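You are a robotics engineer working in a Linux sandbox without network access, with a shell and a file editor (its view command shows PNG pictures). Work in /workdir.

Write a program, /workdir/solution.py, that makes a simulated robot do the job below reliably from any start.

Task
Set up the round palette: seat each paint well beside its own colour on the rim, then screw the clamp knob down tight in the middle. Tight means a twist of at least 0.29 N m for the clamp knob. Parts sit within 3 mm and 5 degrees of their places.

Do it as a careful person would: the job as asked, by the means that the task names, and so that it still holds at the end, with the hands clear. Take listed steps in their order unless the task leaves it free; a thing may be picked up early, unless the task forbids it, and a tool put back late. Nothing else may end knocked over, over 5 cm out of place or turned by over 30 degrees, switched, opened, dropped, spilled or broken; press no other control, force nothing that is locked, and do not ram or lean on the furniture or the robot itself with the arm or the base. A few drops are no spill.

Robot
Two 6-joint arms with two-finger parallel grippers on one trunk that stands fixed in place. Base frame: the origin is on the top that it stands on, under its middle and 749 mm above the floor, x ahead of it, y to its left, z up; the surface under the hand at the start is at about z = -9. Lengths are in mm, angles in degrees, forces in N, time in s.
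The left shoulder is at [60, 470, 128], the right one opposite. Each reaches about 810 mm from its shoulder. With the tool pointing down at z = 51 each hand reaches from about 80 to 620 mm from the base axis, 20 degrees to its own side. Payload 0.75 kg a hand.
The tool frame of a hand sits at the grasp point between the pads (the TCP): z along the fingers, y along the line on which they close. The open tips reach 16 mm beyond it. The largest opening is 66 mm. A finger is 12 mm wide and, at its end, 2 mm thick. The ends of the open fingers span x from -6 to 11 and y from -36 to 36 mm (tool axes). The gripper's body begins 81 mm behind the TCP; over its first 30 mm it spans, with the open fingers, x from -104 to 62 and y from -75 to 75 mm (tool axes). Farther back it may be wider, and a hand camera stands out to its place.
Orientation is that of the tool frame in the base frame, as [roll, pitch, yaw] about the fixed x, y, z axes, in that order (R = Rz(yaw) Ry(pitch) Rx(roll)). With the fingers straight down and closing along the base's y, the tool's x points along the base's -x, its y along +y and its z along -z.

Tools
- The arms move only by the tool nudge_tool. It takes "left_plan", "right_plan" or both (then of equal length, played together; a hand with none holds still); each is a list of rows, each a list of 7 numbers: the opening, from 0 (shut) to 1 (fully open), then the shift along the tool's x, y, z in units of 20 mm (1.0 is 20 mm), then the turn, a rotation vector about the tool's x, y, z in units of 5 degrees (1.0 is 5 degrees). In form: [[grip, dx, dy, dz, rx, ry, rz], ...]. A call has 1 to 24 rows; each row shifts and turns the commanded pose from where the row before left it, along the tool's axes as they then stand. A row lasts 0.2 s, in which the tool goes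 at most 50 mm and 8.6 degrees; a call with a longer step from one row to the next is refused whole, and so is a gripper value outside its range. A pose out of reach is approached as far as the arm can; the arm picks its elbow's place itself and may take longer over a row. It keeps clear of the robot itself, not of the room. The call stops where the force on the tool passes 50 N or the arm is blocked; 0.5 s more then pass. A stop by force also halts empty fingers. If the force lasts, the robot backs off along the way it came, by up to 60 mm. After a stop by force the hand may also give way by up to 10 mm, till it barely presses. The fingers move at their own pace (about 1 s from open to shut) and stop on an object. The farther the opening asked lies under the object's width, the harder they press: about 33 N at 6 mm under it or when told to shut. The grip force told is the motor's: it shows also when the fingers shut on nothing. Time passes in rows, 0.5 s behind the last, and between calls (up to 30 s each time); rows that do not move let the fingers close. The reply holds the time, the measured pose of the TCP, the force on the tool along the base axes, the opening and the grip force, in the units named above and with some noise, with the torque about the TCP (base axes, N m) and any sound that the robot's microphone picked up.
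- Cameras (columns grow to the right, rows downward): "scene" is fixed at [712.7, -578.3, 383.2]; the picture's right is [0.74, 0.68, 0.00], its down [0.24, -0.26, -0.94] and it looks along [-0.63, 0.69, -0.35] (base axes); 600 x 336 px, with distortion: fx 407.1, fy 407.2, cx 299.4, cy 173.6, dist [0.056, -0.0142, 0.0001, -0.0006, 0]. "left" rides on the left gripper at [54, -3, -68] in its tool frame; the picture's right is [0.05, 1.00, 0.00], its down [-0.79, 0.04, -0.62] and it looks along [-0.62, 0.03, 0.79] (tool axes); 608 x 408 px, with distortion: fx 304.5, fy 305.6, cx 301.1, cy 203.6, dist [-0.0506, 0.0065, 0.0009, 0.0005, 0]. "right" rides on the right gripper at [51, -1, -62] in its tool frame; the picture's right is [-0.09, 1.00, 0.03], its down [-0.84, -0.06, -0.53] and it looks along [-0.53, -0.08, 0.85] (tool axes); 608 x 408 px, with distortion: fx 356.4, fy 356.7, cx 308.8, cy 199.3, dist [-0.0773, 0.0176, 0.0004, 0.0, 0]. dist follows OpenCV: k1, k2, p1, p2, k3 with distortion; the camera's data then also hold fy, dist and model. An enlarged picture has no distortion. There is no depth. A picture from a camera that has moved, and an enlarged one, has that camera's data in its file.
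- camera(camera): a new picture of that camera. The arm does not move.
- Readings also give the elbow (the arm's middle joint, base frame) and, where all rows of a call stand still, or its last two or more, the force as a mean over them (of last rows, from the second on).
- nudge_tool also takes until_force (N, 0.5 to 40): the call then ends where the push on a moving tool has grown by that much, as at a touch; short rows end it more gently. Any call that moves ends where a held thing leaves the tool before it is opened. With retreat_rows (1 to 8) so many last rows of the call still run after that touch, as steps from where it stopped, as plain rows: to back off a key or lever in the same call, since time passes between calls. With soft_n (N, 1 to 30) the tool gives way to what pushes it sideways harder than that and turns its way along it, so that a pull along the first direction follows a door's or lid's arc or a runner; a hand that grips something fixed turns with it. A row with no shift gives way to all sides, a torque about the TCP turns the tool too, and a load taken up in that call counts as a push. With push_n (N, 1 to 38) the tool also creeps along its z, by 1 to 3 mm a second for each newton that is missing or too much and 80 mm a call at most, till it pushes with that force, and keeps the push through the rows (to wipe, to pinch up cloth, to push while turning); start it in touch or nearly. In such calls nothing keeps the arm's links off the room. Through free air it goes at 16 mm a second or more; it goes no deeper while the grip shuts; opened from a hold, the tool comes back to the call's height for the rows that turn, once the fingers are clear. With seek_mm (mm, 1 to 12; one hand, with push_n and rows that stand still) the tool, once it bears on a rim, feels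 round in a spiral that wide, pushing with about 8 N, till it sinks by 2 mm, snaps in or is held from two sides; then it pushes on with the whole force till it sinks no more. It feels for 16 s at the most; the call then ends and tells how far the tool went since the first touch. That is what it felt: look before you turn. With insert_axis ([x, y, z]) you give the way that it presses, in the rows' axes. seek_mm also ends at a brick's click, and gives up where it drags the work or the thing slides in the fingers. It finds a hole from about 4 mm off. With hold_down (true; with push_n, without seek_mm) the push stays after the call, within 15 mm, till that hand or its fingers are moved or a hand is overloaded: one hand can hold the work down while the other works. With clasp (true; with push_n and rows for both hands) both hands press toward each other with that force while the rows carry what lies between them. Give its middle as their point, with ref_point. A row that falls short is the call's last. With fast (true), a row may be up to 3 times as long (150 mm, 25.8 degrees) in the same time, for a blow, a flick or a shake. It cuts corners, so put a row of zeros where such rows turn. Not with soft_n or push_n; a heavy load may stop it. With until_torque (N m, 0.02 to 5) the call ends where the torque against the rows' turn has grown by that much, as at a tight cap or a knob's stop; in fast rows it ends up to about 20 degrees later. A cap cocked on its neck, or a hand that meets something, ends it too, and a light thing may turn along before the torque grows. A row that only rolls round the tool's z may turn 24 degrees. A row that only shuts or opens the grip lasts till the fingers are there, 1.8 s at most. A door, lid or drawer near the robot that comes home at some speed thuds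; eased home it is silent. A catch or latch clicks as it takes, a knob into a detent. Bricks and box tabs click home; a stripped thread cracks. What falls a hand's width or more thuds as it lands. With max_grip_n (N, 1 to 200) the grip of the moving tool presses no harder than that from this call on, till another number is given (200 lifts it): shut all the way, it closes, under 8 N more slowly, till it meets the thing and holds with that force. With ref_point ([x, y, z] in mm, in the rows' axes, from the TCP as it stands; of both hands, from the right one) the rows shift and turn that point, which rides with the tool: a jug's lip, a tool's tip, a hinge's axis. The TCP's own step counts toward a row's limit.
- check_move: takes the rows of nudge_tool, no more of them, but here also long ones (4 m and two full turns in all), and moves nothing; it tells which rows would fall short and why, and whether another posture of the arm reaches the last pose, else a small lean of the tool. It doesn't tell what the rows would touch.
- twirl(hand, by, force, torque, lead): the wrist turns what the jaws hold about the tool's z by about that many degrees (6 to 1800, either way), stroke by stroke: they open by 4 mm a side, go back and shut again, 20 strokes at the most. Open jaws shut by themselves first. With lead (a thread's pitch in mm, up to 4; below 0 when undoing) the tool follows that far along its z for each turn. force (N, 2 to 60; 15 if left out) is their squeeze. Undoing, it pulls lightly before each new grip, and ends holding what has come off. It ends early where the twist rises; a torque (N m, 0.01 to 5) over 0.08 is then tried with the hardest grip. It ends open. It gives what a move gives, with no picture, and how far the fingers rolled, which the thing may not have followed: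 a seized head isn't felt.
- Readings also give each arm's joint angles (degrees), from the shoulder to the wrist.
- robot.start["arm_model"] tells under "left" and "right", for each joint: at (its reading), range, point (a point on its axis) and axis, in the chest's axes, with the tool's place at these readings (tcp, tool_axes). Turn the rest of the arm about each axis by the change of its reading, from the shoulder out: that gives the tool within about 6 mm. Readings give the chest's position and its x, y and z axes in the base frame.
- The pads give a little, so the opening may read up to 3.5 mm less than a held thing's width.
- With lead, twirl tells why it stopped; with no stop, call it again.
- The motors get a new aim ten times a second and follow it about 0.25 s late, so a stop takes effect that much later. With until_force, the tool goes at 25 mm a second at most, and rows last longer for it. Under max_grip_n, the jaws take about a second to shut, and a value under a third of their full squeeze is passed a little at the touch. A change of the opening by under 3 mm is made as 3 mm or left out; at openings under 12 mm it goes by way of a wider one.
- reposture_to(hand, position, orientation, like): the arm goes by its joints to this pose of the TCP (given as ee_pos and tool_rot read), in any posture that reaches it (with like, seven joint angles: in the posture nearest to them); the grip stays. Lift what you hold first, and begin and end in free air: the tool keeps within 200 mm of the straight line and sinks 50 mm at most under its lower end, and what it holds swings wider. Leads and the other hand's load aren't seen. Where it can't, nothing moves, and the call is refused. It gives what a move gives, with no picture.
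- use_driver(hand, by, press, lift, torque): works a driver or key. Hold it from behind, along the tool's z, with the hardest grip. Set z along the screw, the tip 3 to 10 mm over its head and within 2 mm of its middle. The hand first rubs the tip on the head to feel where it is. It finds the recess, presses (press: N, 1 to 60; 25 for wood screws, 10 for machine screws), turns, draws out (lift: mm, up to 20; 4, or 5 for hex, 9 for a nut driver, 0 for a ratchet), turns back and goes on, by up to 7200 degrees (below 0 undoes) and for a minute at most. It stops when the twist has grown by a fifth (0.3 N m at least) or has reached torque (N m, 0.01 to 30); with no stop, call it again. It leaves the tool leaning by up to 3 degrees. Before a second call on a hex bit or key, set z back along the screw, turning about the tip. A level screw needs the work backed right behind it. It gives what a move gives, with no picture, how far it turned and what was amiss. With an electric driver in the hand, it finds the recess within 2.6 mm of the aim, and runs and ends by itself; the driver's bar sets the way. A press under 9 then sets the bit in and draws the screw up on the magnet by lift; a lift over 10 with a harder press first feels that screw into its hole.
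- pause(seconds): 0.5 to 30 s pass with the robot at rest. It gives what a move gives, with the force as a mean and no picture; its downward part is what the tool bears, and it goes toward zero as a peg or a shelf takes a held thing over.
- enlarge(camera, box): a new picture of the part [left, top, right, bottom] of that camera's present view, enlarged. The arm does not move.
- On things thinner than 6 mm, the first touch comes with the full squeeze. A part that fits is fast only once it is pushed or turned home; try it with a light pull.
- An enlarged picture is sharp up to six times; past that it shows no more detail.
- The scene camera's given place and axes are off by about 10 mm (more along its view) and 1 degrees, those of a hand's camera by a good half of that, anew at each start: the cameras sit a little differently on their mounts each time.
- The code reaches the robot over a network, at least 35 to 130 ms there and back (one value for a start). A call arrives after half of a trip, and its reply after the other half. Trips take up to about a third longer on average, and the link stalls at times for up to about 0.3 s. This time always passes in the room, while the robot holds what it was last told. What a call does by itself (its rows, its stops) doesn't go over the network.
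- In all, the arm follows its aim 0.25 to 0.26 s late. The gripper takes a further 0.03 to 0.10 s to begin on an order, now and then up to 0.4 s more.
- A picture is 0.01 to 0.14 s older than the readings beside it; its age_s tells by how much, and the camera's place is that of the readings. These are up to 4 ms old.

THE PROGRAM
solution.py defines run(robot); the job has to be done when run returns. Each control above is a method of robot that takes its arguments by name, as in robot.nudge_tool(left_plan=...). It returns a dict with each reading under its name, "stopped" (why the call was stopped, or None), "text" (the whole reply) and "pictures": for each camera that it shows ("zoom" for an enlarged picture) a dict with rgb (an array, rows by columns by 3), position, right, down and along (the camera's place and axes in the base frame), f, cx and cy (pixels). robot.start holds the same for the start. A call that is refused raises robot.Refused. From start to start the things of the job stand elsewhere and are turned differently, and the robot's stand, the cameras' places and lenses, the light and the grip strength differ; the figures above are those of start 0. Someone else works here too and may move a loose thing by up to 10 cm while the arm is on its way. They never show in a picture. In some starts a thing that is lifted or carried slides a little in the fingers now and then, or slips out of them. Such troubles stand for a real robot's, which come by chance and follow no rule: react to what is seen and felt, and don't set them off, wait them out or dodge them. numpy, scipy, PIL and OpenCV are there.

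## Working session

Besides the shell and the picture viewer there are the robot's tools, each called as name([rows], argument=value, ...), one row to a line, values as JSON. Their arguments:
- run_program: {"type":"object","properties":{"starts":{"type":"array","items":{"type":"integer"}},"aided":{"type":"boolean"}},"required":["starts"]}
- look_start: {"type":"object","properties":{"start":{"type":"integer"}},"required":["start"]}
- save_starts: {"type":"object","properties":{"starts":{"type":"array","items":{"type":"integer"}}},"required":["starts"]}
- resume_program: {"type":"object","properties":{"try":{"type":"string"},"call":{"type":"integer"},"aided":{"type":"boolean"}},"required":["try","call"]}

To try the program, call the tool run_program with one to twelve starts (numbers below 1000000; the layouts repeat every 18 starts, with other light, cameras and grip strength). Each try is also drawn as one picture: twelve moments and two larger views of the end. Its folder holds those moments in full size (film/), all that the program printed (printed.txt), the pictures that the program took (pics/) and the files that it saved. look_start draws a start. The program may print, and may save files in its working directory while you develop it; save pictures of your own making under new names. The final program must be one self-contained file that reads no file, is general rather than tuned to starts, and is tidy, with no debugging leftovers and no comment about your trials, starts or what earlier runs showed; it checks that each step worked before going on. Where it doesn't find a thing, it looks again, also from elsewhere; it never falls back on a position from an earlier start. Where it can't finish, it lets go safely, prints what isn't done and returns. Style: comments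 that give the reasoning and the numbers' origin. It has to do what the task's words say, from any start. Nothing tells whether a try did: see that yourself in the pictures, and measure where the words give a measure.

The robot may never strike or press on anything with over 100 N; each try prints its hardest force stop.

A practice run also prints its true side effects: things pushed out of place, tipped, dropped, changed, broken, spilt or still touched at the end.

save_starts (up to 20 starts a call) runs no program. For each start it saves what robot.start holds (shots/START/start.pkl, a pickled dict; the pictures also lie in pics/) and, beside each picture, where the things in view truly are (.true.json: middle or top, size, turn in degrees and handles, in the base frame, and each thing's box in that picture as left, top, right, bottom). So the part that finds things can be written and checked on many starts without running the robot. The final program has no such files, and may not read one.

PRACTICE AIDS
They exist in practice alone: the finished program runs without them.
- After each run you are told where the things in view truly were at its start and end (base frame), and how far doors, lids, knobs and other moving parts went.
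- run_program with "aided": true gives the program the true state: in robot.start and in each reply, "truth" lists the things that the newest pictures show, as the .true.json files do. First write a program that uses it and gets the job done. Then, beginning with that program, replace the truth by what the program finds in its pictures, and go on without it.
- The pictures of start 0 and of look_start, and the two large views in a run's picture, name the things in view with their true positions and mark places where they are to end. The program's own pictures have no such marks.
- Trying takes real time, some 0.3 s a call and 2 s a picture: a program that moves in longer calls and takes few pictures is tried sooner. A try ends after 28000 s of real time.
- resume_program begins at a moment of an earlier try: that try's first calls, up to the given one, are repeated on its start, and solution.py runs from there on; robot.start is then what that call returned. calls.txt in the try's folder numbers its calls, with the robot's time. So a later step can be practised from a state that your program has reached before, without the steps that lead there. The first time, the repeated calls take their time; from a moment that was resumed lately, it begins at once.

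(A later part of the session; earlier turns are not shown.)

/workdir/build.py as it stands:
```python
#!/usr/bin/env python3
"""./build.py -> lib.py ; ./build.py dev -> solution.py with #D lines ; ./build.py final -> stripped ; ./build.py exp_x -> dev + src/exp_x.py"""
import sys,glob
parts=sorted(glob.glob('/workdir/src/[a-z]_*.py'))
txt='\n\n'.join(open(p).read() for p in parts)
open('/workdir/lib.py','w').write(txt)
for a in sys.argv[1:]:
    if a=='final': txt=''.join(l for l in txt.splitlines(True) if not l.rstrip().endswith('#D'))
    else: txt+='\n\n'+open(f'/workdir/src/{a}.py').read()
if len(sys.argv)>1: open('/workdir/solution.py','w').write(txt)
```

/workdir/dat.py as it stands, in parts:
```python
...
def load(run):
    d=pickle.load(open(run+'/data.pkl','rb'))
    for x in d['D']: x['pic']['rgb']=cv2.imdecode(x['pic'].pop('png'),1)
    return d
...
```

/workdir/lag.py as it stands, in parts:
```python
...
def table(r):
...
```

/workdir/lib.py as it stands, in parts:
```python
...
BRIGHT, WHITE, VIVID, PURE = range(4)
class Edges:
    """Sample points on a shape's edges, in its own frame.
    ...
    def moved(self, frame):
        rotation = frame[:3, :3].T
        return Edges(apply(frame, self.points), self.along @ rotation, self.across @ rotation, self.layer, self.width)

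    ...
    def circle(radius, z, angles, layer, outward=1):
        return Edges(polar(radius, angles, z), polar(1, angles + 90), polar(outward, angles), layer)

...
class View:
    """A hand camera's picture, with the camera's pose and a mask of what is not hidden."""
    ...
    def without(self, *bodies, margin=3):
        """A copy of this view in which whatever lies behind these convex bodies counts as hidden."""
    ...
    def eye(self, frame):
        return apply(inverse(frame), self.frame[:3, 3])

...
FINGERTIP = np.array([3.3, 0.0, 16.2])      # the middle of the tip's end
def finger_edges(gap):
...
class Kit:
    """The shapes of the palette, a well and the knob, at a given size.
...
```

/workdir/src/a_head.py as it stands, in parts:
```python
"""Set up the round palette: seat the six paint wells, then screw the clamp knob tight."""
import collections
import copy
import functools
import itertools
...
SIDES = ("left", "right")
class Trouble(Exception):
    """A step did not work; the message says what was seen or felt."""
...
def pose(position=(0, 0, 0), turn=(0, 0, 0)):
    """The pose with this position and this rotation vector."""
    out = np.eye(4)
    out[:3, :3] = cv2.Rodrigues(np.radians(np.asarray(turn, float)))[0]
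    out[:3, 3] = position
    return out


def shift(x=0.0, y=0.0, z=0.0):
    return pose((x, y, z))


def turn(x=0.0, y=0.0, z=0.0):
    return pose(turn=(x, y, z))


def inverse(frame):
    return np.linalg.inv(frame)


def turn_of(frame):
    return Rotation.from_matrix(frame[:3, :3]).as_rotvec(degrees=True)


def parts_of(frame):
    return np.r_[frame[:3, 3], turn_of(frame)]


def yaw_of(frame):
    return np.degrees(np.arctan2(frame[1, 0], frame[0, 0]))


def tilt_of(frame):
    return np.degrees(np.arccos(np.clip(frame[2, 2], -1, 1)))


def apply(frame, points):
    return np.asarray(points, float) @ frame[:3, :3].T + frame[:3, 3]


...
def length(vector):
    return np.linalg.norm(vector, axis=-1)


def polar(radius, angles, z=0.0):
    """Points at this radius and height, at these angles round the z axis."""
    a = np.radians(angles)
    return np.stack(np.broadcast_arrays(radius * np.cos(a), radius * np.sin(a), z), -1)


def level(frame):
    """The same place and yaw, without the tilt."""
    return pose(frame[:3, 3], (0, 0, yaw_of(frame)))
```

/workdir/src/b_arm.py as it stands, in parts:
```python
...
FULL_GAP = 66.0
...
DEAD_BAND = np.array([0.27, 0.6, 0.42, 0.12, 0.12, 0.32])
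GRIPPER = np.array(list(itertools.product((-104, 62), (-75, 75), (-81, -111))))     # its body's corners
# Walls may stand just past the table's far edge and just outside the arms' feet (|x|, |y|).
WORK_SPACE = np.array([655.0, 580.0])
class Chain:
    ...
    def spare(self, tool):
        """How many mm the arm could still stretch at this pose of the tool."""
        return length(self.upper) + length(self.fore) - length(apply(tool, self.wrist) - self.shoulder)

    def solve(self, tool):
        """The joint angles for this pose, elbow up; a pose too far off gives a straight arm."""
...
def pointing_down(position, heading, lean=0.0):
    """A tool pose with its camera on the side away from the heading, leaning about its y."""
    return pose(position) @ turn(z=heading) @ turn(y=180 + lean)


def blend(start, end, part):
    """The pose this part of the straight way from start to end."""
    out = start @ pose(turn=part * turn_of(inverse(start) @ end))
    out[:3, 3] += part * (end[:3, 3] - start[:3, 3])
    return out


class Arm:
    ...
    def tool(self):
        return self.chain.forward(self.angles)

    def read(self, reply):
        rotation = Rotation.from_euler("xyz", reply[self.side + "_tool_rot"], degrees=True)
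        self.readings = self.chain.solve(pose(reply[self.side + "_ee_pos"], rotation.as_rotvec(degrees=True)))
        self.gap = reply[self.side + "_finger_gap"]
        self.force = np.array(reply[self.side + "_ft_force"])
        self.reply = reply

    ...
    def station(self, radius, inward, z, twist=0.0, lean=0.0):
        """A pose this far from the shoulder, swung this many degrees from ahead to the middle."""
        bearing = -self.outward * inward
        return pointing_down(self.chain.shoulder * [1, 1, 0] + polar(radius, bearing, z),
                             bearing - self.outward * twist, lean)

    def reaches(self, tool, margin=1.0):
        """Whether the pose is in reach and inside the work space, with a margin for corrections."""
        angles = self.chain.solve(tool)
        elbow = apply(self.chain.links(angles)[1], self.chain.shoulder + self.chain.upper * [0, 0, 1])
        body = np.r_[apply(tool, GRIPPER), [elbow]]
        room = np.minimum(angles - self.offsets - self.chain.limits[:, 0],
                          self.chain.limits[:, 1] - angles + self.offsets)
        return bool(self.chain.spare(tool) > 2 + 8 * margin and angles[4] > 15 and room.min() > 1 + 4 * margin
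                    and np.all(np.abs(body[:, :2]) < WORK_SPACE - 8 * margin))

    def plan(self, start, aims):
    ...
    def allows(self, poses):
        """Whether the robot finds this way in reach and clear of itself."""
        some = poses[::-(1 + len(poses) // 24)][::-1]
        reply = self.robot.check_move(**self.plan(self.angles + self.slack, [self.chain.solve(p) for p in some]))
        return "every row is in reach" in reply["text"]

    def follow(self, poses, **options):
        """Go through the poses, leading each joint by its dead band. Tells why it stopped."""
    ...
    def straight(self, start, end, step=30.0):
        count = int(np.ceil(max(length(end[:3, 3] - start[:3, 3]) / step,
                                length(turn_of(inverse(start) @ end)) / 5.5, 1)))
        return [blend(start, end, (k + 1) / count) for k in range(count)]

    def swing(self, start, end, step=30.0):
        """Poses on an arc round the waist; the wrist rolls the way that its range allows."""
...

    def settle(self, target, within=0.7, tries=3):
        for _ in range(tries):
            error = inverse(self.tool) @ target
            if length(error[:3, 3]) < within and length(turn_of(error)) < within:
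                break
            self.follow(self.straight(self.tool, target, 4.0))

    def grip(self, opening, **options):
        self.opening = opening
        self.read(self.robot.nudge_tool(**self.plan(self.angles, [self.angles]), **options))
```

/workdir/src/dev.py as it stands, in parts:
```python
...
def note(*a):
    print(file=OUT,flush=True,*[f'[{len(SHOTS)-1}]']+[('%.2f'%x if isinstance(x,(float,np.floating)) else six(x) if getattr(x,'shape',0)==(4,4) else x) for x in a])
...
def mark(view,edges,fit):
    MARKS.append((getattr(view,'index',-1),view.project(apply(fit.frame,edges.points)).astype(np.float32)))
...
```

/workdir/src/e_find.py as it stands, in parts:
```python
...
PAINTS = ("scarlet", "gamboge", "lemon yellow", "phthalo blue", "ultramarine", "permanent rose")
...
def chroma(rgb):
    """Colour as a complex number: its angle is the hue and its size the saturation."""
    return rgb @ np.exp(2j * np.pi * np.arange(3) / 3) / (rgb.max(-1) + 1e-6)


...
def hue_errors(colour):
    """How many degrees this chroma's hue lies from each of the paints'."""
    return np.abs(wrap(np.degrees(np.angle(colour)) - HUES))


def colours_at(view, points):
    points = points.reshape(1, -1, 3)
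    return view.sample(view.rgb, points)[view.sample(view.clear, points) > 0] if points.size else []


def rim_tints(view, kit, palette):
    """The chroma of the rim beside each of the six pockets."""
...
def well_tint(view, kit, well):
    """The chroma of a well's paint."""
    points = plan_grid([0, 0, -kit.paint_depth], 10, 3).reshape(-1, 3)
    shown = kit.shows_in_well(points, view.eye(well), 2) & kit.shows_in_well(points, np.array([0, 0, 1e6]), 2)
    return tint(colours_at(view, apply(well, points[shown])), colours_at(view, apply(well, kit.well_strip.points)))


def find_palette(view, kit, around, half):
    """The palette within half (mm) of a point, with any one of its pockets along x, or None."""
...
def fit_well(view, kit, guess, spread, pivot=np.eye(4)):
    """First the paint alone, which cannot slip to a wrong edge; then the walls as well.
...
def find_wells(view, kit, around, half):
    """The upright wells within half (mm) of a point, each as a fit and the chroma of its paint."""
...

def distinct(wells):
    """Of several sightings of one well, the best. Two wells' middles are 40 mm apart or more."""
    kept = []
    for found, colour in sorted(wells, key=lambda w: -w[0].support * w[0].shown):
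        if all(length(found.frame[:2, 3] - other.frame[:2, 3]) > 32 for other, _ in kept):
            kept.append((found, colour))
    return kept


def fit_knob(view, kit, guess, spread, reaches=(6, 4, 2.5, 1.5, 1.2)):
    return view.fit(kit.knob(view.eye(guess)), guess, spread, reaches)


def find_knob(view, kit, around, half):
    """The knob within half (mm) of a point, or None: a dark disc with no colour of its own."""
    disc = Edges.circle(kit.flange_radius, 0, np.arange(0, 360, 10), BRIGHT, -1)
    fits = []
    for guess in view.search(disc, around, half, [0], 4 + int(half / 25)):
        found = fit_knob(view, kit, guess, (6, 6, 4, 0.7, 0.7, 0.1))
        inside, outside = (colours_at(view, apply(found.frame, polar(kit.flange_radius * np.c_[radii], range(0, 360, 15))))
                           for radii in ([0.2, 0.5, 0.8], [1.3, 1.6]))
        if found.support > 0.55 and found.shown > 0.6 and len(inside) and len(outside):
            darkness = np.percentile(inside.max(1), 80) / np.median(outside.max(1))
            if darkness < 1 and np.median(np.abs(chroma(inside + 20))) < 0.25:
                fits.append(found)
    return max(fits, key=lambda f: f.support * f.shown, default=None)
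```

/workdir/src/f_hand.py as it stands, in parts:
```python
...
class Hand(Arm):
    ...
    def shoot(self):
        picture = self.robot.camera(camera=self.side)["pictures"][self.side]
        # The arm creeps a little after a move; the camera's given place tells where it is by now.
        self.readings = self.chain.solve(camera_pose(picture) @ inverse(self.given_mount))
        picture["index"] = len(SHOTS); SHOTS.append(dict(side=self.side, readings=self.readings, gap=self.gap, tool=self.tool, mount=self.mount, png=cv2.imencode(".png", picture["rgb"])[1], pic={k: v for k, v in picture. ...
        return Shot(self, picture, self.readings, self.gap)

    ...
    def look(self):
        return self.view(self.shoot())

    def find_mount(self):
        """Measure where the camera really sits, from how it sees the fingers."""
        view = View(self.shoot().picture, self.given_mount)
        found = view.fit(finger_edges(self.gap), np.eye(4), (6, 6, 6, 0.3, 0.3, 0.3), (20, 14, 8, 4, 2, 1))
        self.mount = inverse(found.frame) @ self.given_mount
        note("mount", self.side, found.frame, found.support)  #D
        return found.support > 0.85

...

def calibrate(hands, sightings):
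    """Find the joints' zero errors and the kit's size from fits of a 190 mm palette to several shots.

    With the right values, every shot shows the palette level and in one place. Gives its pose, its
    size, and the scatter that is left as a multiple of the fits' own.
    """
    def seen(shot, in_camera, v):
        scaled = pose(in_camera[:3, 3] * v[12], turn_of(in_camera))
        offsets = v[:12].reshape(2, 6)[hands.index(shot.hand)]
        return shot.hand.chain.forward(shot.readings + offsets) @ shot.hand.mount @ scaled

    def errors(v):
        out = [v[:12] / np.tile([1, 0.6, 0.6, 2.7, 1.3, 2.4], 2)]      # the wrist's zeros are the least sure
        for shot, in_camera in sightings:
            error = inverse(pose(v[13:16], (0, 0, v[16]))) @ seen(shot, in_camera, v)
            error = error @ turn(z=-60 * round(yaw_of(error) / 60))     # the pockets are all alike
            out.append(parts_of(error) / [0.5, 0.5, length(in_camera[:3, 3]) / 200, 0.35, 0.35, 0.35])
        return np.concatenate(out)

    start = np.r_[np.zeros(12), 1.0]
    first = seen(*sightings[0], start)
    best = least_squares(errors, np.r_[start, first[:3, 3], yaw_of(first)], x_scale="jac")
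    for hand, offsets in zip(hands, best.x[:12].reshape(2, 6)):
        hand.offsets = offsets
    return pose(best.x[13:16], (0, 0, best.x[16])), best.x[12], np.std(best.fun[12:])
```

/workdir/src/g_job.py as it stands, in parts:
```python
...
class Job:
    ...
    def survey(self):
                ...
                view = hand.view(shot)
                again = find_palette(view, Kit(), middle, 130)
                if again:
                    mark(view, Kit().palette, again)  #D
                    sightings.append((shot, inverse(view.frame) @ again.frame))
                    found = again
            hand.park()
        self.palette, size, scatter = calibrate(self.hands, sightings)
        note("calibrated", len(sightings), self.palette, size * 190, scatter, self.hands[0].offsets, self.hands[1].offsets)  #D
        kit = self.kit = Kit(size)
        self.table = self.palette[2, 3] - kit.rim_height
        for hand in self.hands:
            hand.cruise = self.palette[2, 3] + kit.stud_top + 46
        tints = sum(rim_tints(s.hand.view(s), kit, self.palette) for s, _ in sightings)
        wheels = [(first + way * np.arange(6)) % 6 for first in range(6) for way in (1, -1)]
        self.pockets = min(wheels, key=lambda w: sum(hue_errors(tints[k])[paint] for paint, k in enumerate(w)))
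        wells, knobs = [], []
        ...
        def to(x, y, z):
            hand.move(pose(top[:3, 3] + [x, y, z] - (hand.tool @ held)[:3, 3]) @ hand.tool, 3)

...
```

View /tmp/m.png

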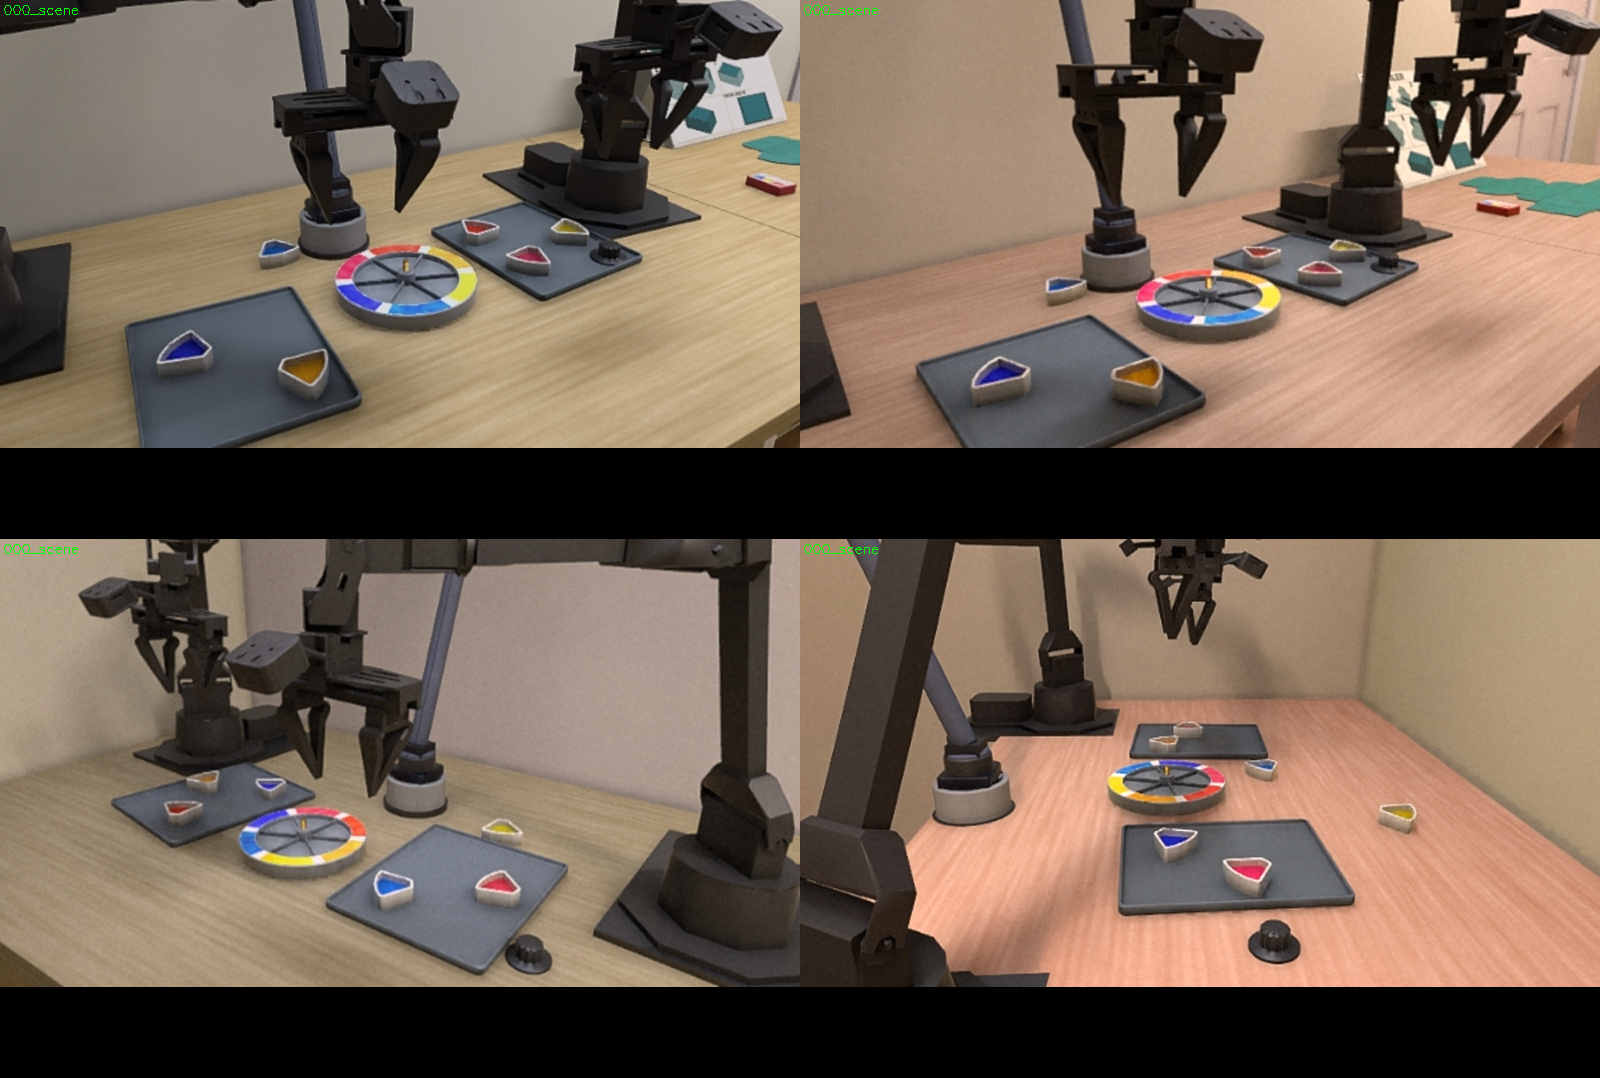

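```bash
cd /workdir && mkdir -p old && mv src/g_job.py old/g_job_proto.py && python3 - <<'E'
import re
p='src/b_arm.py';s=open(p).read()
s=s.replace('''GRIPPER = np.array(list(itertools.product((-104, 62), (-75, 75), (-81, -111))))     # its body's corners
''','''# Boxes in the tool's frame: the gripper's body, and the fingers with what they carry.
GRIPPER = np.array([[-104, -75, -111], [62, 75, -81]])
FINGERS = np.array([[-35, -35, -81], [35, 35, 20]])
# The mast that stands at the origin and leans back, as a row of balls: x, y, z and radius.
MAST = np.array([[0, 0, 10, 48], [0, 0, 65, 32], [-5, 0, 105, 20], [-20, 0, 150, 28], [-40, 0, 220, 45]])
''')
s=s.replace('''def blend(start''','''def mast_clearance(tool):
    balls = apply(inverse(tool), MAST[:, :3])
    return min(np.min(length(balls - np.clip(balls, *box)) - MAST[:, 3]) for box in (GRIPPER, FINGERS))


def gripper_corners(tool):
    return apply(tool, list(itertools.product(*GRIPPER.T)))


def blend(start''')
s=s.replace("np.r_[apply(tool, GRIPPER), [elbow]]","np.r_[gripper_corners(tool), [elbow]]")
s=s.replace('''                    and np.all(np.abs(body[:, :2]) < WORK_SPACE - 8 * margin))
''','''                    and np.all(np.abs(body[:, :2]) < WORK_SPACE - 8 * margin) and mast_clearance(tool) > 5 * margin)

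    def strain(self, tool):
        """How awkward a pose is. A nearly straight arm holds its height badly."""
        return (max(0, 40 - self.chain.spare(tool)) + max(0, 30 - mast_clearance(tool))
                + abs(self.chain.solve(tool)[5]) / 40)
''')
s=s[:s.index('    def settle(')]+'''    def grip(self, opening):
        self.opening = opening
        self.step(1)

    def step(self, rows, roll=0.0, **options):
        """Plain rows that keep the command, and so any push, but for a roll about the tool's z."""
        row = [self.opening / FULL_GAP, 0, 0, 0, 0, 0, roll / 5]
        self.read(self.robot.nudge_tool(**{self.side + "_plan": [row] * rows}, **options))
'''
s=s.replace('''        self.force = np.array(reply[self.side + "_ft_force"])
''','''        self.force = np.array(reply[self.side + "_ft_force"])  #D
        self.twist = reply[self.side + "_wrist_torque"][2]
''')
open(p,'w').write(s)

p='src/f_hand.py';s=open(p).read()
a=s.index('    def find_mount');b=s.index('def calibrate')
s=s[:a]+'''    def find_mount(self, shots):
        """Measure where the camera really sits, from the shot that shows the fingers best."""
        fits = [View(shot.picture, self.given_mount).fit(finger_edges(shot.gap), np.eye(4), (6, 6, 6, 0.3, 0.3, 0.3),
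                                                        (20, 14, 8, 4, 2, 1)) for shot in shots]
        best = max(fits, key=lambda found: found.support)
        note("mount", self.side, best.frame, np.array([f.support for f in fits]) * 10)  #D
        if best.support < 0.6:
            raise Trouble(f"the {self.side} camera does not show its fingers")
        self.mount = inverse(best.frame) @ self.given_mount

    def viewpoint(self, point, height, twist=0.0, back=0.0):
        """A pose over the point, or as near as the arm reaches; the camera looks ahead of the fingers."""
        bearing = self.bearing(point)
        poses = (pointing_down(point + polar(-short, bearing, height) - polar(back, bearing + twist), bearing + twist)
                 for short in range(0, 250, 10))
        return next(filter(self.reaches, poses), None)

    def shots_from(self, poses):
        """A shot from each of the poses that the arm can get to."""
        for target in poses:
            way = target is not None and self.route(target)
            if way:
                self.opening = FULL_GAP
                self.go(way)
                yield self.shoot()

    def route(self, target):
        """A way to the target that passes over everything on the table, or None."""
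        start = self.tool
        first, last = (shift(z=max(0, self.cruise - p[2, 3])) @ p for p in (start, target))
        for stops in ([first, last], [first, self.station(330, 45, max(first[2, 3], last[2, 3])), last]):
            poses = (self.straight(start, first) + sum(map(self.swing, stops, stops[1:]), [])
                     + self.straight(last, target, 20))
            if min(map(mast_clearance, poses)) >= min(0, mast_clearance(start)) and self.allows(poses):
                return poses
        return None

    def go(self, poses):
        stopped = self.follow(poses) if poses else "there is no clear way"
        if stopped:
            raise Trouble(f"the {self.side} arm stopped: {stopped}")

    def travel(self, target):
        self.go(self.route(target))

    def move(self, target, step=10.0):
        self.go(self.straight(self.tool, target, step))

    def lower(self, target):
        """Come down to a pose. No joint reverses on the last 4 mm, which is good to about 1 mm."""
        if self.tool[2, 3] > target[2, 3] + 7:
            self.move(shift(z=4) @ target, 5)
        for _ in range(2):
            self.move(target, 3)
            if self.tool[2, 3] < target[2, 3] + 1.5:
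                break

    def rise(self, height):
        self.move(shift(z=height) @ self.tool, 6)

    def park(self):
        """Out of the other arm's way, on this arm's own side."""
        home = self.station(260, 10, 250)
        if length(self.tool[:3, 3] - home[:3, 3]) > 30:
            self.travel(home)


'''+s[b:]
open(p,'w').write(s)
E
cat > src/g_things.py <<'E'
# ------------------------------------------------------------------------------------------
# The loose parts: how each is seen and gripped
# ------------------------------------------------------------------------------------------

# The tool's pose in the thing's frame, and how much less welcome it is than the best grasp.
Grasp = collections.namedtuple("Grasp", "tool cost")


def tip_drop(lean):
    """How far a leaning fingertip's corner lies below its middle; the tip is 10.4 mm wide."""
    return 5.2 * abs(np.sin(np.radians(lean)))


class Well:
    """A paint well. Seated wells leave no room between them, so it is pinched by one wall."""

    opening, release = 22.0, 16.0       # the gap on the way to the wall, and on letting go
    widths = (0.8, 7.0)                 # the gap reads within these while the wall is held

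    def __init__(self, kit, frame, colour):
        self.kit, self.colour = kit, colour
        self.frame = self.origin = frame
        self.height, self.body, self.outline = kit.well_height, kit.well_body, kit.well_strip.points
        self.name = "a well"
        self.home = self.pocket = None      # the pocket where it belongs, and the one it sits in

    def grasps(self):
        """The curved wall is free in any pocket. A side wall and a lean serve to reach farther."""
        corners = self.kit.corners
        walls = ((corners[3], 90, 0), (corners[:2].mean(0), -30, 25), (corners[-2:].mean(0), 30, 25))
        for (point, heading, cost), flip, lean in itertools.product(walls, (0, 180), (0, 12, -12, 22, -22, 32, -32)):
            depth = self.kit.paint_depth - 2 - tip_drop(lean)       # the tips stay 2 mm over the paint
            yield Grasp(pointing_down(point - [0, 0, depth], heading + flip, lean) @ pose(-FINGERTIP), cost + abs(lean))

    def fit(self, view, guess, spread, pivot=np.eye(4)):
        found = fit_well(view, self.kit, guess, spread, pivot)
        mark(view, self.kit.well(view.eye(found.frame)), found)  #D
        if found.support > 0.7:
            self.colour += well_tint(view, self.kit, found.frame)
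        return found

    def find(self, view, around, half):
        """What may be this well, the likeliest first: by its hue and by where it was last seen."""
        def hue_error(colour):
            return abs(np.angle(colour / self.colour, deg=True))

        wells = sorted(find_wells(view, self.kit, around, half),
                       key=lambda w: hue_error(w[1]) + min(distance(w[0].frame, self.frame) / 3, 10))
        return [found for found, colour in wells if hue_error(colour) < 20]


class Knob:
    """The clamp knob, gripped across its head."""

    name = "the clamp knob"
    opening, release = 50.0, 42.0

    def __init__(self, kit, frame):
        self.kit, self.frame, self.height = kit, frame, 0.0
        self.widths = (2 * kit.head_radius - 8, 2 * kit.head_radius + 4)
        angles = np.arange(0, 360, 15)
        self.outline = polar(kit.head_radius, angles, kit.knob_height)
        self.body = np.r_[polar(kit.flange_radius, angles), self.outline]

    def grasp(self, heading, lean=0.0, clear=3.0):
        """The tips stay `clear` mm over the flange, and the head lies mid-pad, 2 mm along the tool's x."""
        tips = [0, 0, self.kit.flange_height + clear + tip_drop(lean)]
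        return pointing_down(tips, heading, lean) @ shift(-2, 0, -FINGERTIP[2])

    def grasps(self):
        for heading, lean in itertools.product(range(0, 360, 30), (0, 12, -12, 22, -22, 32, -32)):
            yield Grasp(self.grasp(heading, lean), 2 * abs(lean))

    def fit(self, view, guess, spread, pivot=np.eye(4)):
        found = fit_knob(view, self.kit, guess, spread, pivot)
        mark(view, self.kit.knob(view.eye(found.frame)), found)  #D
        return found

    def find(self, view, around, half):
        return find_knobs(view, self.kit, around, half)
E
cat > src/h_scene.py <<'E'
# ------------------------------------------------------------------------------------------
# Keeping track of what is where
# ------------------------------------------------------------------------------------------

# Stations (radius, swing to the middle, twist) from which the two cameras cover all that the arms
# reach, and further ones for when something is missed.
SURVEY = [(230, 15, 0), (230, 30, 45), (380, 15, 45), (380, 45, 120), (340, 72, 0)]
SECOND_SURVEY = [(260, 30, 120), (320, 45, 0), (320, 45, -45), (260, 45, -120), (300, 10, -45), (430, 50, 0)]
TABLE = -9.0        # the table's height as the task gives it, good to a centimetre
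TRAY = 6.0          # how much higher a thing stands on a tray


class Scene:
    def __init__(self, hands):
        self.hands = hands
        self.kit, self.table = Kit(), TABLE
        self.palette = self.knob = None
        self.pockets = None     # for each paint, the pocket beside its colour
        self.wells = []

    @property
    def things(self):
        return self.wells + [self.knob]

    def seat(self, pocket):
        return self.palette @ self.kit.seat(pocket)

    def stud(self):
        return apply(self.palette, [0, 0, self.kit.stud_top])

    def use(self, hand):
        """One hand works at a time."""
        self.hands[1 - self.hands.index(hand)].park()
        return hand

    def ground(self, view):
        """Where the camera's axis meets the level midway between table and trays."""
        place, axis = view.frame[:3, 3], view.frame[:3, 2]
        return place + axis * (self.table + TRAY / 2 - place[2]) / axis[2]

    def tour(self, hand, stations):
        return self.use(hand).shots_from([hand.station(radius, inward, 300, twist, 12)
                                          for radius, inward, twist in stations])

    def survey(self):
        """Find everything, and measure the cameras' and the arms' errors on the way."""
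        shots = []
        for hand in self.hands:
            own = list(self.tour(hand, SURVEY))
            hand.find_mount(own)
            shots += own
        for stations in (SECOND_SURVEY, SURVEY, None):
            try:
                if self.palette is None:
                    self.measure_palette(shots)
                return self.find_parts([shot.hand.view(shot) for shot in shots])
            except Trouble as trouble:
                if not stations:
                    raise
                print(f"Looking again: {trouble}")
                shots += [shot for hand in self.hands for shot in self.tour(hand, stations)]

    def measure_palette(self, shots):
        """Look at the palette from four postures of each arm: that tells its size and calibrates them."""
        rim = np.array([0, 0, self.kit.rim_height])
        views = (shot.hand.view(shot) for shot in shots[::-1])
        fits = (find_palette(view, self.kit, self.ground(view) + rim, 330) for view in views)
        found = next((found for found in fits if found and found.shown > 0.5), None)
        if not found:
            raise Trouble("the palette is not to be seen")
        sightings = []
        for hand in self.hands[::-1]:
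            middle = np.r_[found.frame[:2, 3], self.table] + rim
            postures = ((200, 0, 30), (110, 90, 0), (70, -20, 0), (110, -90, 0), (150, 45, 30), (150, -45, 30))
            own = []
            for shot in self.use(hand).shots_from(hand.viewpoint(middle, *posture) for posture in postures):
                view = hand.view(shot)
                again = find_palette(view, self.kit, middle, 150)
                if again:
                    mark(view, self.kit.palette, again)  #D
                    found, middle[:2] = again, again.frame[:2, 3]
                    own.append((shot, inverse(view.frame) @ found.frame))
                if len(own) == 4:
                    break
            if len(own) < 3:
                raise Trouble(f"the {hand.side} camera made out the palette only {len(own)} times")
            sightings += own
        palette, size, scatter = calibrate(self.hands, sightings)
        note("calibrated", len(sightings), palette, size * 190, scatter, self.hands[0].offsets, self.hands[1].offsets)  #D
        if scatter > 2.5:
            for hand in self.hands:
                hand.offsets = np.zeros(6)
            raise Trouble("the pictures do not agree on where the palette is")
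        self.palette, self.kit = palette, Kit(size)
        self.table = palette[2, 3] - self.kit.rim_height
        for hand in self.hands:
            hand.cruise = self.stud()[2] + 46       # a held well passes 15 mm over the stud
        # Glare can wash out a patch of the rim, so the colour wheel is read as a whole.
        tints = sum(rim_tints(shot.hand.view(shot), self.kit, palette) for shot, _ in sightings)
        wheels = [(first + way * np.arange(6)) % 6 for first in range(6) for way in (1, -1)]
        self.pockets = min(wheels, key=lambda wheel: wheel_error(tints[wheel]))

    def find_parts(self, views):
        kit = self.kit
        wells = distinct([well for view in views
                          for well in find_wells(view, kit, self.ground(view) + [0, 0, kit.well_height], 330)])
        knobs = [knob for view in views for knob in find_knobs(view, kit, self.ground(view), 330)]
        for f, c in wells: note("well", f.frame, f.support, f.shown, np.angle(c, deg=True), abs(c))  #D
        for f in knobs: note("knob", f.frame, f.support, f.shown)  #D
        if len(wells) < 6 or not knobs:
            raise Trouble(f"{len(wells)} of the six wells and {'the' if knobs else 'no'} knob were seen")
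        chosen, _ = linear_sum_assignment([hue_errors(colour) - 40 * found.support * found.shown
                                           for found, colour in wells])
        self.wells = [Well(kit, level(wells[k][0].frame), wells[k][1]) for k in chosen]
        self.knob = Knob(kit, level(max(knobs, key=lambda found: found.support * found.shown).frame))
        self.name_wells()

    def name_wells(self):
        """Each paint occurs once, so neighbouring hues are told apart by their order."""
        _, paints = linear_sum_assignment([hue_errors(well.colour) ** 2 for well in self.wells])
        for well, paint in zip(self.wells, paints):
            well.name, well.home = f"the {PAINTS[paint]} well", self.pockets[paint]

    def see_palette(self, view):
        """Bring the palette's pose up to date. Tells whether the view shows it."""
        kit = self.kit
        near = [thing for thing in self.things if distance(thing.frame, self.palette) < kit.radius + 40]
        found = view.without(*(apply(thing.frame, thing.body) for thing in near)).fit(
            kit.palette, level(self.palette), (4, 4, 2, 0.7, 0.7, 2))
        mark(view, kit.palette, found); note("  palette", inverse(level(self.palette)) @ found.frame, found.support, found.shown)  #D
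        if found.support > 0.5:
            self.palette = found.frame
        else:
            found = find_palette(view, kit, self.palette[:3, 3], 150)
            note("  palette anew", found and inverse(level(self.palette)) @ found.frame, found and found.support)  #D
            if not found:
                return False
            self.palette = min((found.frame @ turn(z=angle) for angle in range(0, 360, 60)),
                               key=lambda frame: wheel_error(rim_tints(view, kit, frame)[self.pockets]))
        for well in self.wells:
            if well.pocket is not None:
                well.frame = self.seat(well.pocket)
        return True

    def views_of(self, point, height=130):
        """Views of a point from four sides, by the nearer hand first."""
        for hand in sorted(self.hands, key=lambda hand: length(point - hand.chain.shoulder)):
            for shot in self.use(hand).shots_from(hand.viewpoint(point, height, twist, 50) for twist in (0, 90, 160, -90)):
                yield hand.view(shot)

    def view_palette(self):
        """A view of the whole palette."""
        view = next(filter(self.see_palette, self.views_of(self.palette[:3, 3], 110)), None)
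        if not view:
            raise Trouble("the palette is no longer to be seen")
        return view

    def spot(self, thing, view, around=None, half=140):
        """Bring a thing's pose up to date, wherever it is near its old place. Tells whether it shows."""
        if around is None:
            around = thing.frame[:3, 3]
        fits = thing.find(view, np.r_[around[:2], self.table + TRAY / 2 + thing.height], half)
        in_place = thing.fit(view, thing.frame, (6, 6, 4, 2, 2, 4))
        if in_place.support > 0.7 and in_place.shown > 0.5:
            fits.insert(0, in_place)
        for found in fits:
            if all(length(found.frame[:3, 3] - other.frame[:3, 3]) > 18 for other in self.things if other is not thing):
                note("  spot", thing.name, inverse(thing.frame) @ found.frame, found.support, found.shown, len(fits))  #D
                thing.frame = found.frame
                return True
        return False

    def search(self, thing):
        """Look for a thing round where it was last seen, then all over the table."""
        if any(self.spot(thing, view, half=200) for view in self.views_of(thing.frame[:3, 3])):
            return
        for hand in self.hands:
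            for view in map(hand.view, self.tour(hand, SURVEY + SECOND_SURVEY)):
                if self.spot(thing, view, self.ground(view), 330):
                    return
        raise Trouble(f"{thing.name} is nowhere to be seen standing upright")
E
cat > src/i_job.py <<'E'
# ------------------------------------------------------------------------------------------
# The job
# ------------------------------------------------------------------------------------------

# Where a thing is to go: the poses that it passes at the end, and the pocket if it is one.
Goal = collections.namedtuple("Goal", "path pocket")
Way = collections.namedtuple("Way", "cost hand grasp goal")

# How a well enters its pocket: (mm outward, mm of its heel over the rim, degrees nose down).
# The pocket leaves about 1 mm of play, less than the arm's scatter. So the nose is dipped in
# where the pocket is wider and slid to the hub: the ribs then guide it, and the heel drops in.
FUNNEL = ((4, 28, 10), (4, 11, 10), (4, 2, 10), (-2, 2, 10))
PITCH = 1.25        # of the stud's M8 thread
TIGHT = 0.29        # N m
# The twist is read from the wrist motor, and chatters by 0.1 N m; aim well clear of the limit.
AIMED_TWIST = 0.5


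class Job:
    def __init__(self, robot):
        self.robot = robot
        self.hands = [Hand(robot, side) for side in SIDES]
        self.scene = Scene(self.hands)
        self.hand = self.hands[0]       # the hand at work
        self.load = None                # the thing that it carries,
        self.held = self.source = None  # its pose in the tool's frame, and where it was taken from
        self.threaded = self.tight = False

    def attempt(self, step, *arguments):
        """Do a step. If it fails, get the hand free so that the work can be taken up again."""
        try:
            step(*arguments)
        except (Trouble, self.robot.Refused) as trouble:
            print(f"Setback: {trouble}")
            note("TROUBLE", trouble)  #D
            self.let_go()

    def let_go(self):
        """Put back what is still held, or note where it was lost; then open the fingers."""
        hand, thing = self.hand, self.load
        if thing:
            hand.grip(0)
            thing.frame = hand.tool @ self.held
            if self.holds(thing):
                with contextlib.suppress(Trouble):
                    self.set_down(self.source)
            else:
                thing.frame = level(thing.frame)
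                thing.frame[2, 3] = self.scene.table + thing.height
        self.load = None
        hand.grip(max(hand.opening, min(hand.gap + 16, FULL_GAP)))

    def holds(self, thing):
        return thing.widths[0] < self.hand.gap < thing.widths[1]

    # --- Choosing how to move a thing ---

    def has_room(self, thing, tool):
        """Whether the open fingers and the gripper's body keep clear of the other things."""
        others = np.concatenate([apply(t.frame, t.outline) for t in self.scene.things if t is not thing])
        tips = apply(tool, FINGERTIP + np.outer(np.linspace(-1, 1, 15), [0, thing.opening / 2 + 4, 0]))
        others = others[others[:, 2] > tips[:, 2].min() - 2]
        return (np.all(length(tips[:, None, :2] - others[:, :2]) > 9)
                and gripper_corners(tool)[:, 2].min() > self.scene.stud()[2] + 5)

    def ways(self, thing, frame, goals):
        """The ways to bring a thing from this pose to one of the goals, the best first."""
        def strain(hand, grasp, path):
            tools = [place @ grasp.tool for place in path]
            tools.append(shift(z=max(0, hand.cruise - tools[0][2, 3])) @ tools[0])
            fine = all(map(hand.reaches, tools)) and self.has_room(thing, tools[-2])
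            return max(map(hand.strain, tools)) if fine else np.inf

        ways = []
        for hand, grasp in itertools.product(self.hands, thing.grasps()):
            cost = grasp.cost + strain(hand, grasp, [shift(z=60) @ frame, frame]) / 2
            if cost < np.inf:
                ways += [Way(cost + strain(hand, grasp, goal.path), hand, grasp.tool, goal) for goal in goals]
        return sorted((way for way in ways if way.cost < np.inf), key=lambda way: way.cost)

    def into_pocket(self, pocket):
        kit, seat = self.scene.kit, self.scene.seat(pocket)
        heel = shift(kit.corners[1, 0], 0, -kit.well_height)
        path = [seat @ shift(out, 0, kit.pocket_depth + up) @ heel @ turn(y=-dip) @ inverse(heel)
                for out, up, dip in FUNNEL]
        return Goal(path + [seat @ shift(z=-1)], pocket)

    def well_ways(self, well):
        """The ways home; after them, those to a stopover from which a fresh grasp gets it there."""
        wells, home = self.scene.wells, [self.into_pocket(well.home)]
        taken = {other.pocket for other in wells if other is not well}
        if well.home not in taken:
            yield from self.ways(well, well.frame, home)
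        stopovers = [self.into_pocket(k) for k in set(range(6)) - taken - {well.home, well.pocket}]
        stopovers += [Goal([other.origin], None) for other in wells
                      if all(distance(other.origin, thing.frame) > 70 for thing in self.scene.things)]
        useful = [goal for goal in stopovers if well.home in taken or self.ways(well, goal.path[-1], home)]
        yield from (way._replace(cost=way.cost + 100) for way in self.ways(well, well.frame, useful))

    def knob_ways(self, knob):
        goals = [Goal([pose(self.scene.stud(), (0, 0, yaw))], None) for yaw in range(0, 360, 45)]
        return self.ways(knob, knob.frame, goals)

    def choose(self, thing, ways):
        """The first of the ways on which the robot would not meet itself."""
        for way in itertools.islice(ways, 150):
            self.hand = self.scene.use(way.hand)
            if way.hand.route(thing.frame @ way.grasp) and way.hand.route(way.goal.path[-1] @ way.grasp):
                note("==", thing.name, way.hand.side, way.cost, way.grasp[:3, 3], "lean", 180 - tilt_of(way.grasp), "pocket", way.goal.pocket, "spare", way.hand.chain.spare(thing.frame @ way.grasp), way.hand.chain.spare(way.goal.path[-1] @ way.grasp))  #D
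                return way
        raise Trouble(f"neither hand can bring {thing.name} from {thing.frame[:2, 3].round()} to its place")

    # --- Picking up and putting down ---

    def take(self, thing, ways_of):
        """Pick a thing up, and give the goal that this grasp was chosen for."""
        for _ in range(5):
            planned = thing.frame
            _, hand, grasp, goal = self.choose(thing, ways_of(thing))
            hand.opening = thing.opening
            # It may have been moved meanwhile, so look from afar and again just before gripping.
            for height, go in ((60, hand.travel), (20, hand.move)):
                go(shift(z=height) @ thing.frame @ grasp)
                if not self.scene.spot(thing, hand.look()):
                    self.scene.search(thing)
                    break
                if distance(thing.frame, planned) > 15 or length(turn_of(inverse(planned) @ thing.frame)) > 12:
                    break
            else:
                hand.lower(thing.frame @ grasp)
                note("  at", inverse(thing.frame) @ hand.tool @ inverse(grasp), hand.force)  #D
                hand.grip(0)
                if not self.holds(thing):
                    raise Trouble(f"the fingers shut to {hand.gap} mm, not on {thing.name}")
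                self.load, self.held, self.source = thing, inverse(grasp), thing.frame
                hand.rise(25)
                self.see_load()
                return goal
        raise Trouble(f"{thing.name} was elsewhere each time that the hand got there")

    def see_load(self):
        """Measure how the load lies in the fingers. It can only slide and swivel between the pads."""
        hand, thing, view = self.hand, self.load, self.hand.look()
        pinch = pose(FINGERTIP)
        for swivel in (0, 12, -12, 25, -25):
            held = pinch @ turn(y=swivel) @ inverse(pinch) @ self.held
            found = thing.fit(view, hand.tool @ held, (2, 0.3, 2, 0.5, 3, 2), inverse(held) @ pinch)
            note("  held", inverse(hand.tool @ self.held) @ found.frame, found.support, found.shown, hand.gap, hand.force)  #D
            if found.support > 0.6 and self.holds(thing):
                thing.frame, self.held = found.frame, inverse(hand.tool) @ found.frame
                return view
        raise Trouble(f"{thing.name} is not to be seen in the fingers")

    def tool_for(self, frame):
        """The tool's pose that puts the load at this one."""
        return frame @ inverse(self.held)

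    def carry(self, place):
        """Bring the load to a place over the palette, which is worked out anew once that is in view."""
        for _ in range(3):
            aim = place()
            self.hand.travel(self.tool_for(aim))
            self.check()
            if distance(aim, place()) < 12:
                return
        raise Trouble("the palette was elsewhere each time that the hand got there")

    def check(self):
        """See the load and the palette in one picture, so that the arm's errors cancel."""
        if not self.scene.see_palette(self.see_load()):
            raise Trouble("the palette is not under the hand")

    def release(self):
        self.hand.grip(self.load.release)
        self.load = None

    def set_down(self, frame):
        self.hand.travel(self.tool_for(shift(z=25) @ frame))
        self.hand.lower(self.tool_for(shift(z=-1) @ frame))
        self.load.frame = frame
        self.release()
        self.hand.rise(22)

    # --- The wells ---

    def seat_wells(self):
        """Awkward wells go first, while the pockets beside theirs are free for a finger."""
        def awkwardness(well):
            way = next(self.well_ways(well), None)
            in_the_way = well.pocket is None and distance(well.frame, self.scene.palette) < self.scene.kit.radius
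            return way.cost + 1000 * in_the_way if way else -1

        for _ in range(20):     # six wells, and setbacks
            self.scene.name_wells()
            if self.unseated():
                self.attempt(self.move_well, max(self.unseated(), key=awkwardness))
            elif self.inspect_wells():
                return
        raise Trouble("too many setbacks with the wells")

    def unseated(self):
        return [well for well in self.scene.wells if well.pocket != well.home]

    def move_well(self, well):
        goal = self.take(well, self.well_ways)
        well.pocket = None
        if goal.pocket is None:
            return self.set_down(goal.path[-1])
        for _ in range(3):
            self.carry(lambda: self.into_pocket(goal.pocket).path[0])
            for stage in range(1, len(goal.path)):
                self.hand.lower(self.tool_for(self.into_pocket(goal.pocket).path[stage]))
                self.check()
                note("  OFF", stage, inverse(self.into_pocket(goal.pocket).path[stage]) @ well.frame)  #D
            aside, proud = self.misfit(well.frame, goal.pocket)
            note("  DOWN", aside, proud)  #D
            if aside < 4 and proud < self.scene.kit.pocket_depth - 3:       # it will drop the rest
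                break
        else:
            raise Trouble(f"{well.name} does not go into its pocket")
        self.release()
        self.hand.rise(22)
        view = self.hand.look()
        if not (self.scene.see_palette(view) and self.sits(well, goal.pocket, view)):
            raise Trouble(f"{well.name} does not sit flat in its pocket")

    def misfit(self, frame, pocket):
        """How far the worst corners of a well at this pose lie beside and above their places."""
        corners = self.scene.kit.corners
        errors = apply(inverse(self.scene.seat(pocket)) @ frame, corners) - corners
        return length(errors[:, :2]).max(), errors[:, 2].max()

    def sits(self, well, pocket, view):
        """Whether the view shows the well seated. One that rides on a rib or the rim is over 3 mm proud."""
        found = well.fit(view, self.scene.seat(pocket), (3, 3, 3, 4, 4, 4))
        aside, proud = self.misfit(found.frame, pocket)
        note("  SITS", well.name, inverse(self.scene.seat(pocket)) @ found.frame, found.support, aside, proud, np.angle(well.colour, deg=True))  #D
        well.frame = found.frame
        well.pocket = pocket if found.support > 0.65 and aside < 3 and proud < 2.5 else None
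        return well.pocket is not None

    def inspect_wells(self):
        """Whether all six still sit beside their colours, seen together in one light."""
        view = self.scene.view_palette()
        for well in self.scene.wells:
            self.sits(well, well.pocket, view)
        self.scene.name_wells()
        return not self.unseated()

    # --- The knob ---

    def clamp(self):
        for _ in range(6):
            self.attempt(self.screw)
            if self.tight:
                return
        raise Trouble("too many setbacks with the knob")

    def screw(self):
        if not self.threaded:
            self.set_on_stud()
            self.stroke()
            self.threaded, self.load = True, None
        self.run_down()
        self.tighten()

    def sunk(self):
        """How far the knob's underside was last seen below the stud's top."""
        return self.scene.stud()[2] - self.scene.knob.frame[2, 3]

    def set_on_stud(self):
        """Lower the knob till the stud is in its hole, which it must meet within about 1 mm."""
        scene, knob = self.scene, self.scene.knob
        yaw = yaw_of(self.take(knob, self.knob_ways).path[0])
        hand = self.hand

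        def over_stud(offset):
            return pose(scene.stud() + offset, (0, 0, yaw))

        self.carry(lambda: over_stud([0, 0, 15]))
        for tries, aim in enumerate(np.r_[np.zeros((2, 3)), polar(1.2, np.arange(0, 720, 144))]):
            for height in (7, 2, -5):
                hand.move(self.tool_for(over_stud(aim + [0, 0, height])), 3)
                self.check()
                note("  K", tries, height, turn(z=-yaw_of(hand.tool))[:3, :3] @ (knob.frame[:3, 3] - scene.stud()), tilt_of(knob.frame), hand.force)  #D
            if self.sunk() < 2.3 and tries >= 2:
                hand.step(2, push_n=6, seek_mm=4)
                self.check()
                note("  K seek", knob.frame[:3, 3] - scene.stud(), hand.reply["text"][-300:])  #D
            if self.sunk() > 2.3:       # the thread begins 3 mm up the hole
                return
        raise Trouble("the knob does not drop onto the stud")

    def stroke(self):
        """Turn the held knob clockwise as far as the wrist goes. Tells whether the twist rose."""
        hand, axis = self.hand, pose(self.scene.knob.frame[:3, 3])
        poses = (axis @ pose((0, 0, -angle * PITCH / 360), (0, 0, -angle)) @ inverse(axis) @ hand.tool
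                 for angle in np.arange(7.5, 310, 7.5))
        stopped = hand.follow(list(itertools.takewhile(hand.reaches, poses)), until_torque=0.12)
        note("  stroke", hand.angles[5], hand.gap, hand.twist, hand.force, stopped)  #D
        return bool(stopped)

    def see_knob(self):
        """Bring the knob on its stud, and the palette under it, up to date."""
        scene, view = self.scene, self.hand.look()
        sunk = self.sunk()
        if not scene.see_palette(view):
            view = scene.view_palette()
        found = scene.knob.fit(view, pose(scene.stud() - [0, 0, sunk]), (1.5, 1.5, 3, 0.5, 0.5, 0.1))
        note("  knob", turn(z=-yaw_of(self.hand.tool))[:3, :3] @ (found.frame[:3, 3] - scene.stud()), found.support, found.shown, yaw_of(scene.palette))  #D
        if found.support < 0.5:
            self.threaded = sunk > 5
            raise Trouble("the knob is not to be seen on the stud")
        scene.knob.frame = found.frame

    def regrip(self, roll, clear):
        """Take the knob afresh, by the nearer hand and with the wrist at this roll."""
        scene, knob = self.scene, self.scene.knob

        def grasp(height):
            return pose(knob.frame[:3, 3]) @ knob.grasp(self.hand.bearing(scene.stud()) - roll, clear=clear + height)

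        self.hand.grip(knob.release)
        nearer = min(self.hands, key=lambda hand: length(scene.stud() - hand.chain.shoulder) - 60 * (hand is self.hand))
        if nearer is self.hand and length(parts_of(inverse(self.hand.tool) @ grasp(0))[:3]) < 10 and tilt_of(self.hand.tool) > 175:
            self.hand.rise(5)
            self.hand.go(self.hand.swing(self.hand.tool, grasp(6)))
        else:
            self.hand = scene.use(nearer)
            self.hand.opening = knob.release
            self.hand.travel(grasp(25))
        self.see_knob()
        self.hand.lower(grasp(0))
        self.hand.grip(0)
        note("  regrip", self.hand.side, self.hand.gap, self.hand.force, self.sunk())  #D
        if not self.holds(knob):
            raise Trouble(f"the fingers shut to {self.hand.gap} mm, not on the knob")

    def run_down(self):
        """Turn the knob stroke by stroke till it meets the wells, about seven turns down."""
        kit = self.scene.kit
        seated = kit.stud_top - (kit.well_height - kit.pocket_depth)
        for strokes in range(14):
            self.regrip(-150, 3)
            if strokes >= 2 and self.sunk() < 3.5:
                self.threaded = False
                raise Trouble("the knob turns without going down")
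            if self.stroke() and self.sunk() > seated - 2.5:
                return
        raise Trouble("the knob has not come down on the wells")

    def tighten(self):
        """Twist in small steps, pressing the palette onto the table so that it does not turn along."""
        for push in (18, 18, 22, 26, 30, 30):
            self.regrip(0, 1)
            hand = self.hand
            friction = 0.14
            hand.step(8, push_n=push)
            twists = []
            while len(twists) < 10 and not self.tight:
                hand.step(1, roll=2.5)
                twists.append(hand.twist - friction)
                self.tight = len(twists) >= 3 and np.mean(twists[-3:]) > AIMED_TWIST and min(twists[-3:]) > TIGHT
            note("  TWIST", push, np.array(twists) * 100, hand.gap, hand.force)  #D
            hand.step(8, push_n=1)
            if self.tight:
                hand.grip(self.scene.knob.release)
                hand.rise(30)
                self.see_knob()  #D
                return
        raise Trouble("the twist on the knob does not rise far enough")

    # --- All of it ---

    def work(self):
        self.clear_away()
        self.scene.survey()
        self.seat_wells()
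        self.clamp()

    def clear_away(self):
        """Park both hands; if one is in the other's way, that one goes first."""
        for hand in self.hands + self.hands[:1]:
            with contextlib.suppress(Trouble, self.robot.Refused):
                hand.park()

    def report(self):
        missing = [f"{well.name} is not seated" for well in self.unseated()]
        missing += ["no well is seated"] * (not self.scene.wells) + ["the clamp knob is not tight"] * (not self.tight)
        print("Not done: " + "; ".join(missing) if missing else "Done: six wells are seated and the knob is tight.")


def run(robot):
    job = Job(robot)
    job.attempt(job.work)
    job.clear_away()
    job.report()
E
python3 - <<'E'
p='/workdir/src/a_head.py';s=open(p).read()
s=s.replace("import collections\n","import collections\nimport contextlib\n")
s=s.replace('''def polar(''','''def distance(frame, other):
    """How far apart two poses are, seen from above."""
    return length(frame[:2, 3] - other[:2, 3])


def polar(''')
open(p,'w').write(s)
p='/workdir/src/e_find.py';s=open(p).read()
s=s.replace('''def colours_at(''','''def wheel_error(colours):
    """How badly six chromas match the six paints in order; pale ones count less."""
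    return sum(abs(colour) * hue_errors(colour)[paint] for paint, colour in enumerate(colours))


def colours_at(''')
a=s.index('def distinct');
s=s[:a]+'''def distinct(wells):
    """Of several sightings of one well, the best, with their chromas summed. Wells are over 32 mm apart."""
    kept = []
    for found, _ in sorted(wells, key=lambda well: -well[0].support * well[0].shown):
        if all(distance(found.frame, other.frame) > 32 for other, _ in kept):
            kept.append((found, sum(colour for same, colour in wells if distance(same.frame, found.frame) <= 32)))
    return kept


def fit_knob(view, kit, guess, spread, pivot=np.eye(4)):
    found = view.fit(kit.knob(view.eye(guess)).moved(inverse(pivot)), guess @ pivot, spread)
    return found._replace(frame=found.frame @ inverse(pivot))


def find_knobs(view, kit, around, half):
    """What may be the knob within half (mm) of a point, the best first: dark discs with no colour."""
    disc = Edges.circle(kit.flange_radius, 0, np.arange(0, 360, 10), BRIGHT, -1)
    fits = []
    for guess in view.search(disc, around, half, [0], 4 + int(half / 25)):
        found = fit_knob(view, kit, guess, (6, 6, 4, 0.7, 0.7, 0.1))
        inside, outside = (colours_at(view, apply(found.frame, polar(kit.flange_radius * np.c_[radii], range(0, 360, 15))))
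                           for radii in ([0.2, 0.5, 0.8], [1.3, 1.6]))
        if found.support > 0.55 and found.shown > 0.6 and len(inside) and len(outside):
            darkness = np.percentile(inside.max(1), 80) / np.median(outside.max(1))
            if darkness < 1 and np.median(np.abs(chroma(inside + 20))) < 0.25:
                fits.append(found)
    return sorted(fits, key=lambda found: -found.support * found.shown)
'''
open(p,'w').write(s)
E
./build.py dev && python3 -c "import lib" && echo ok
```

```text
ok
```

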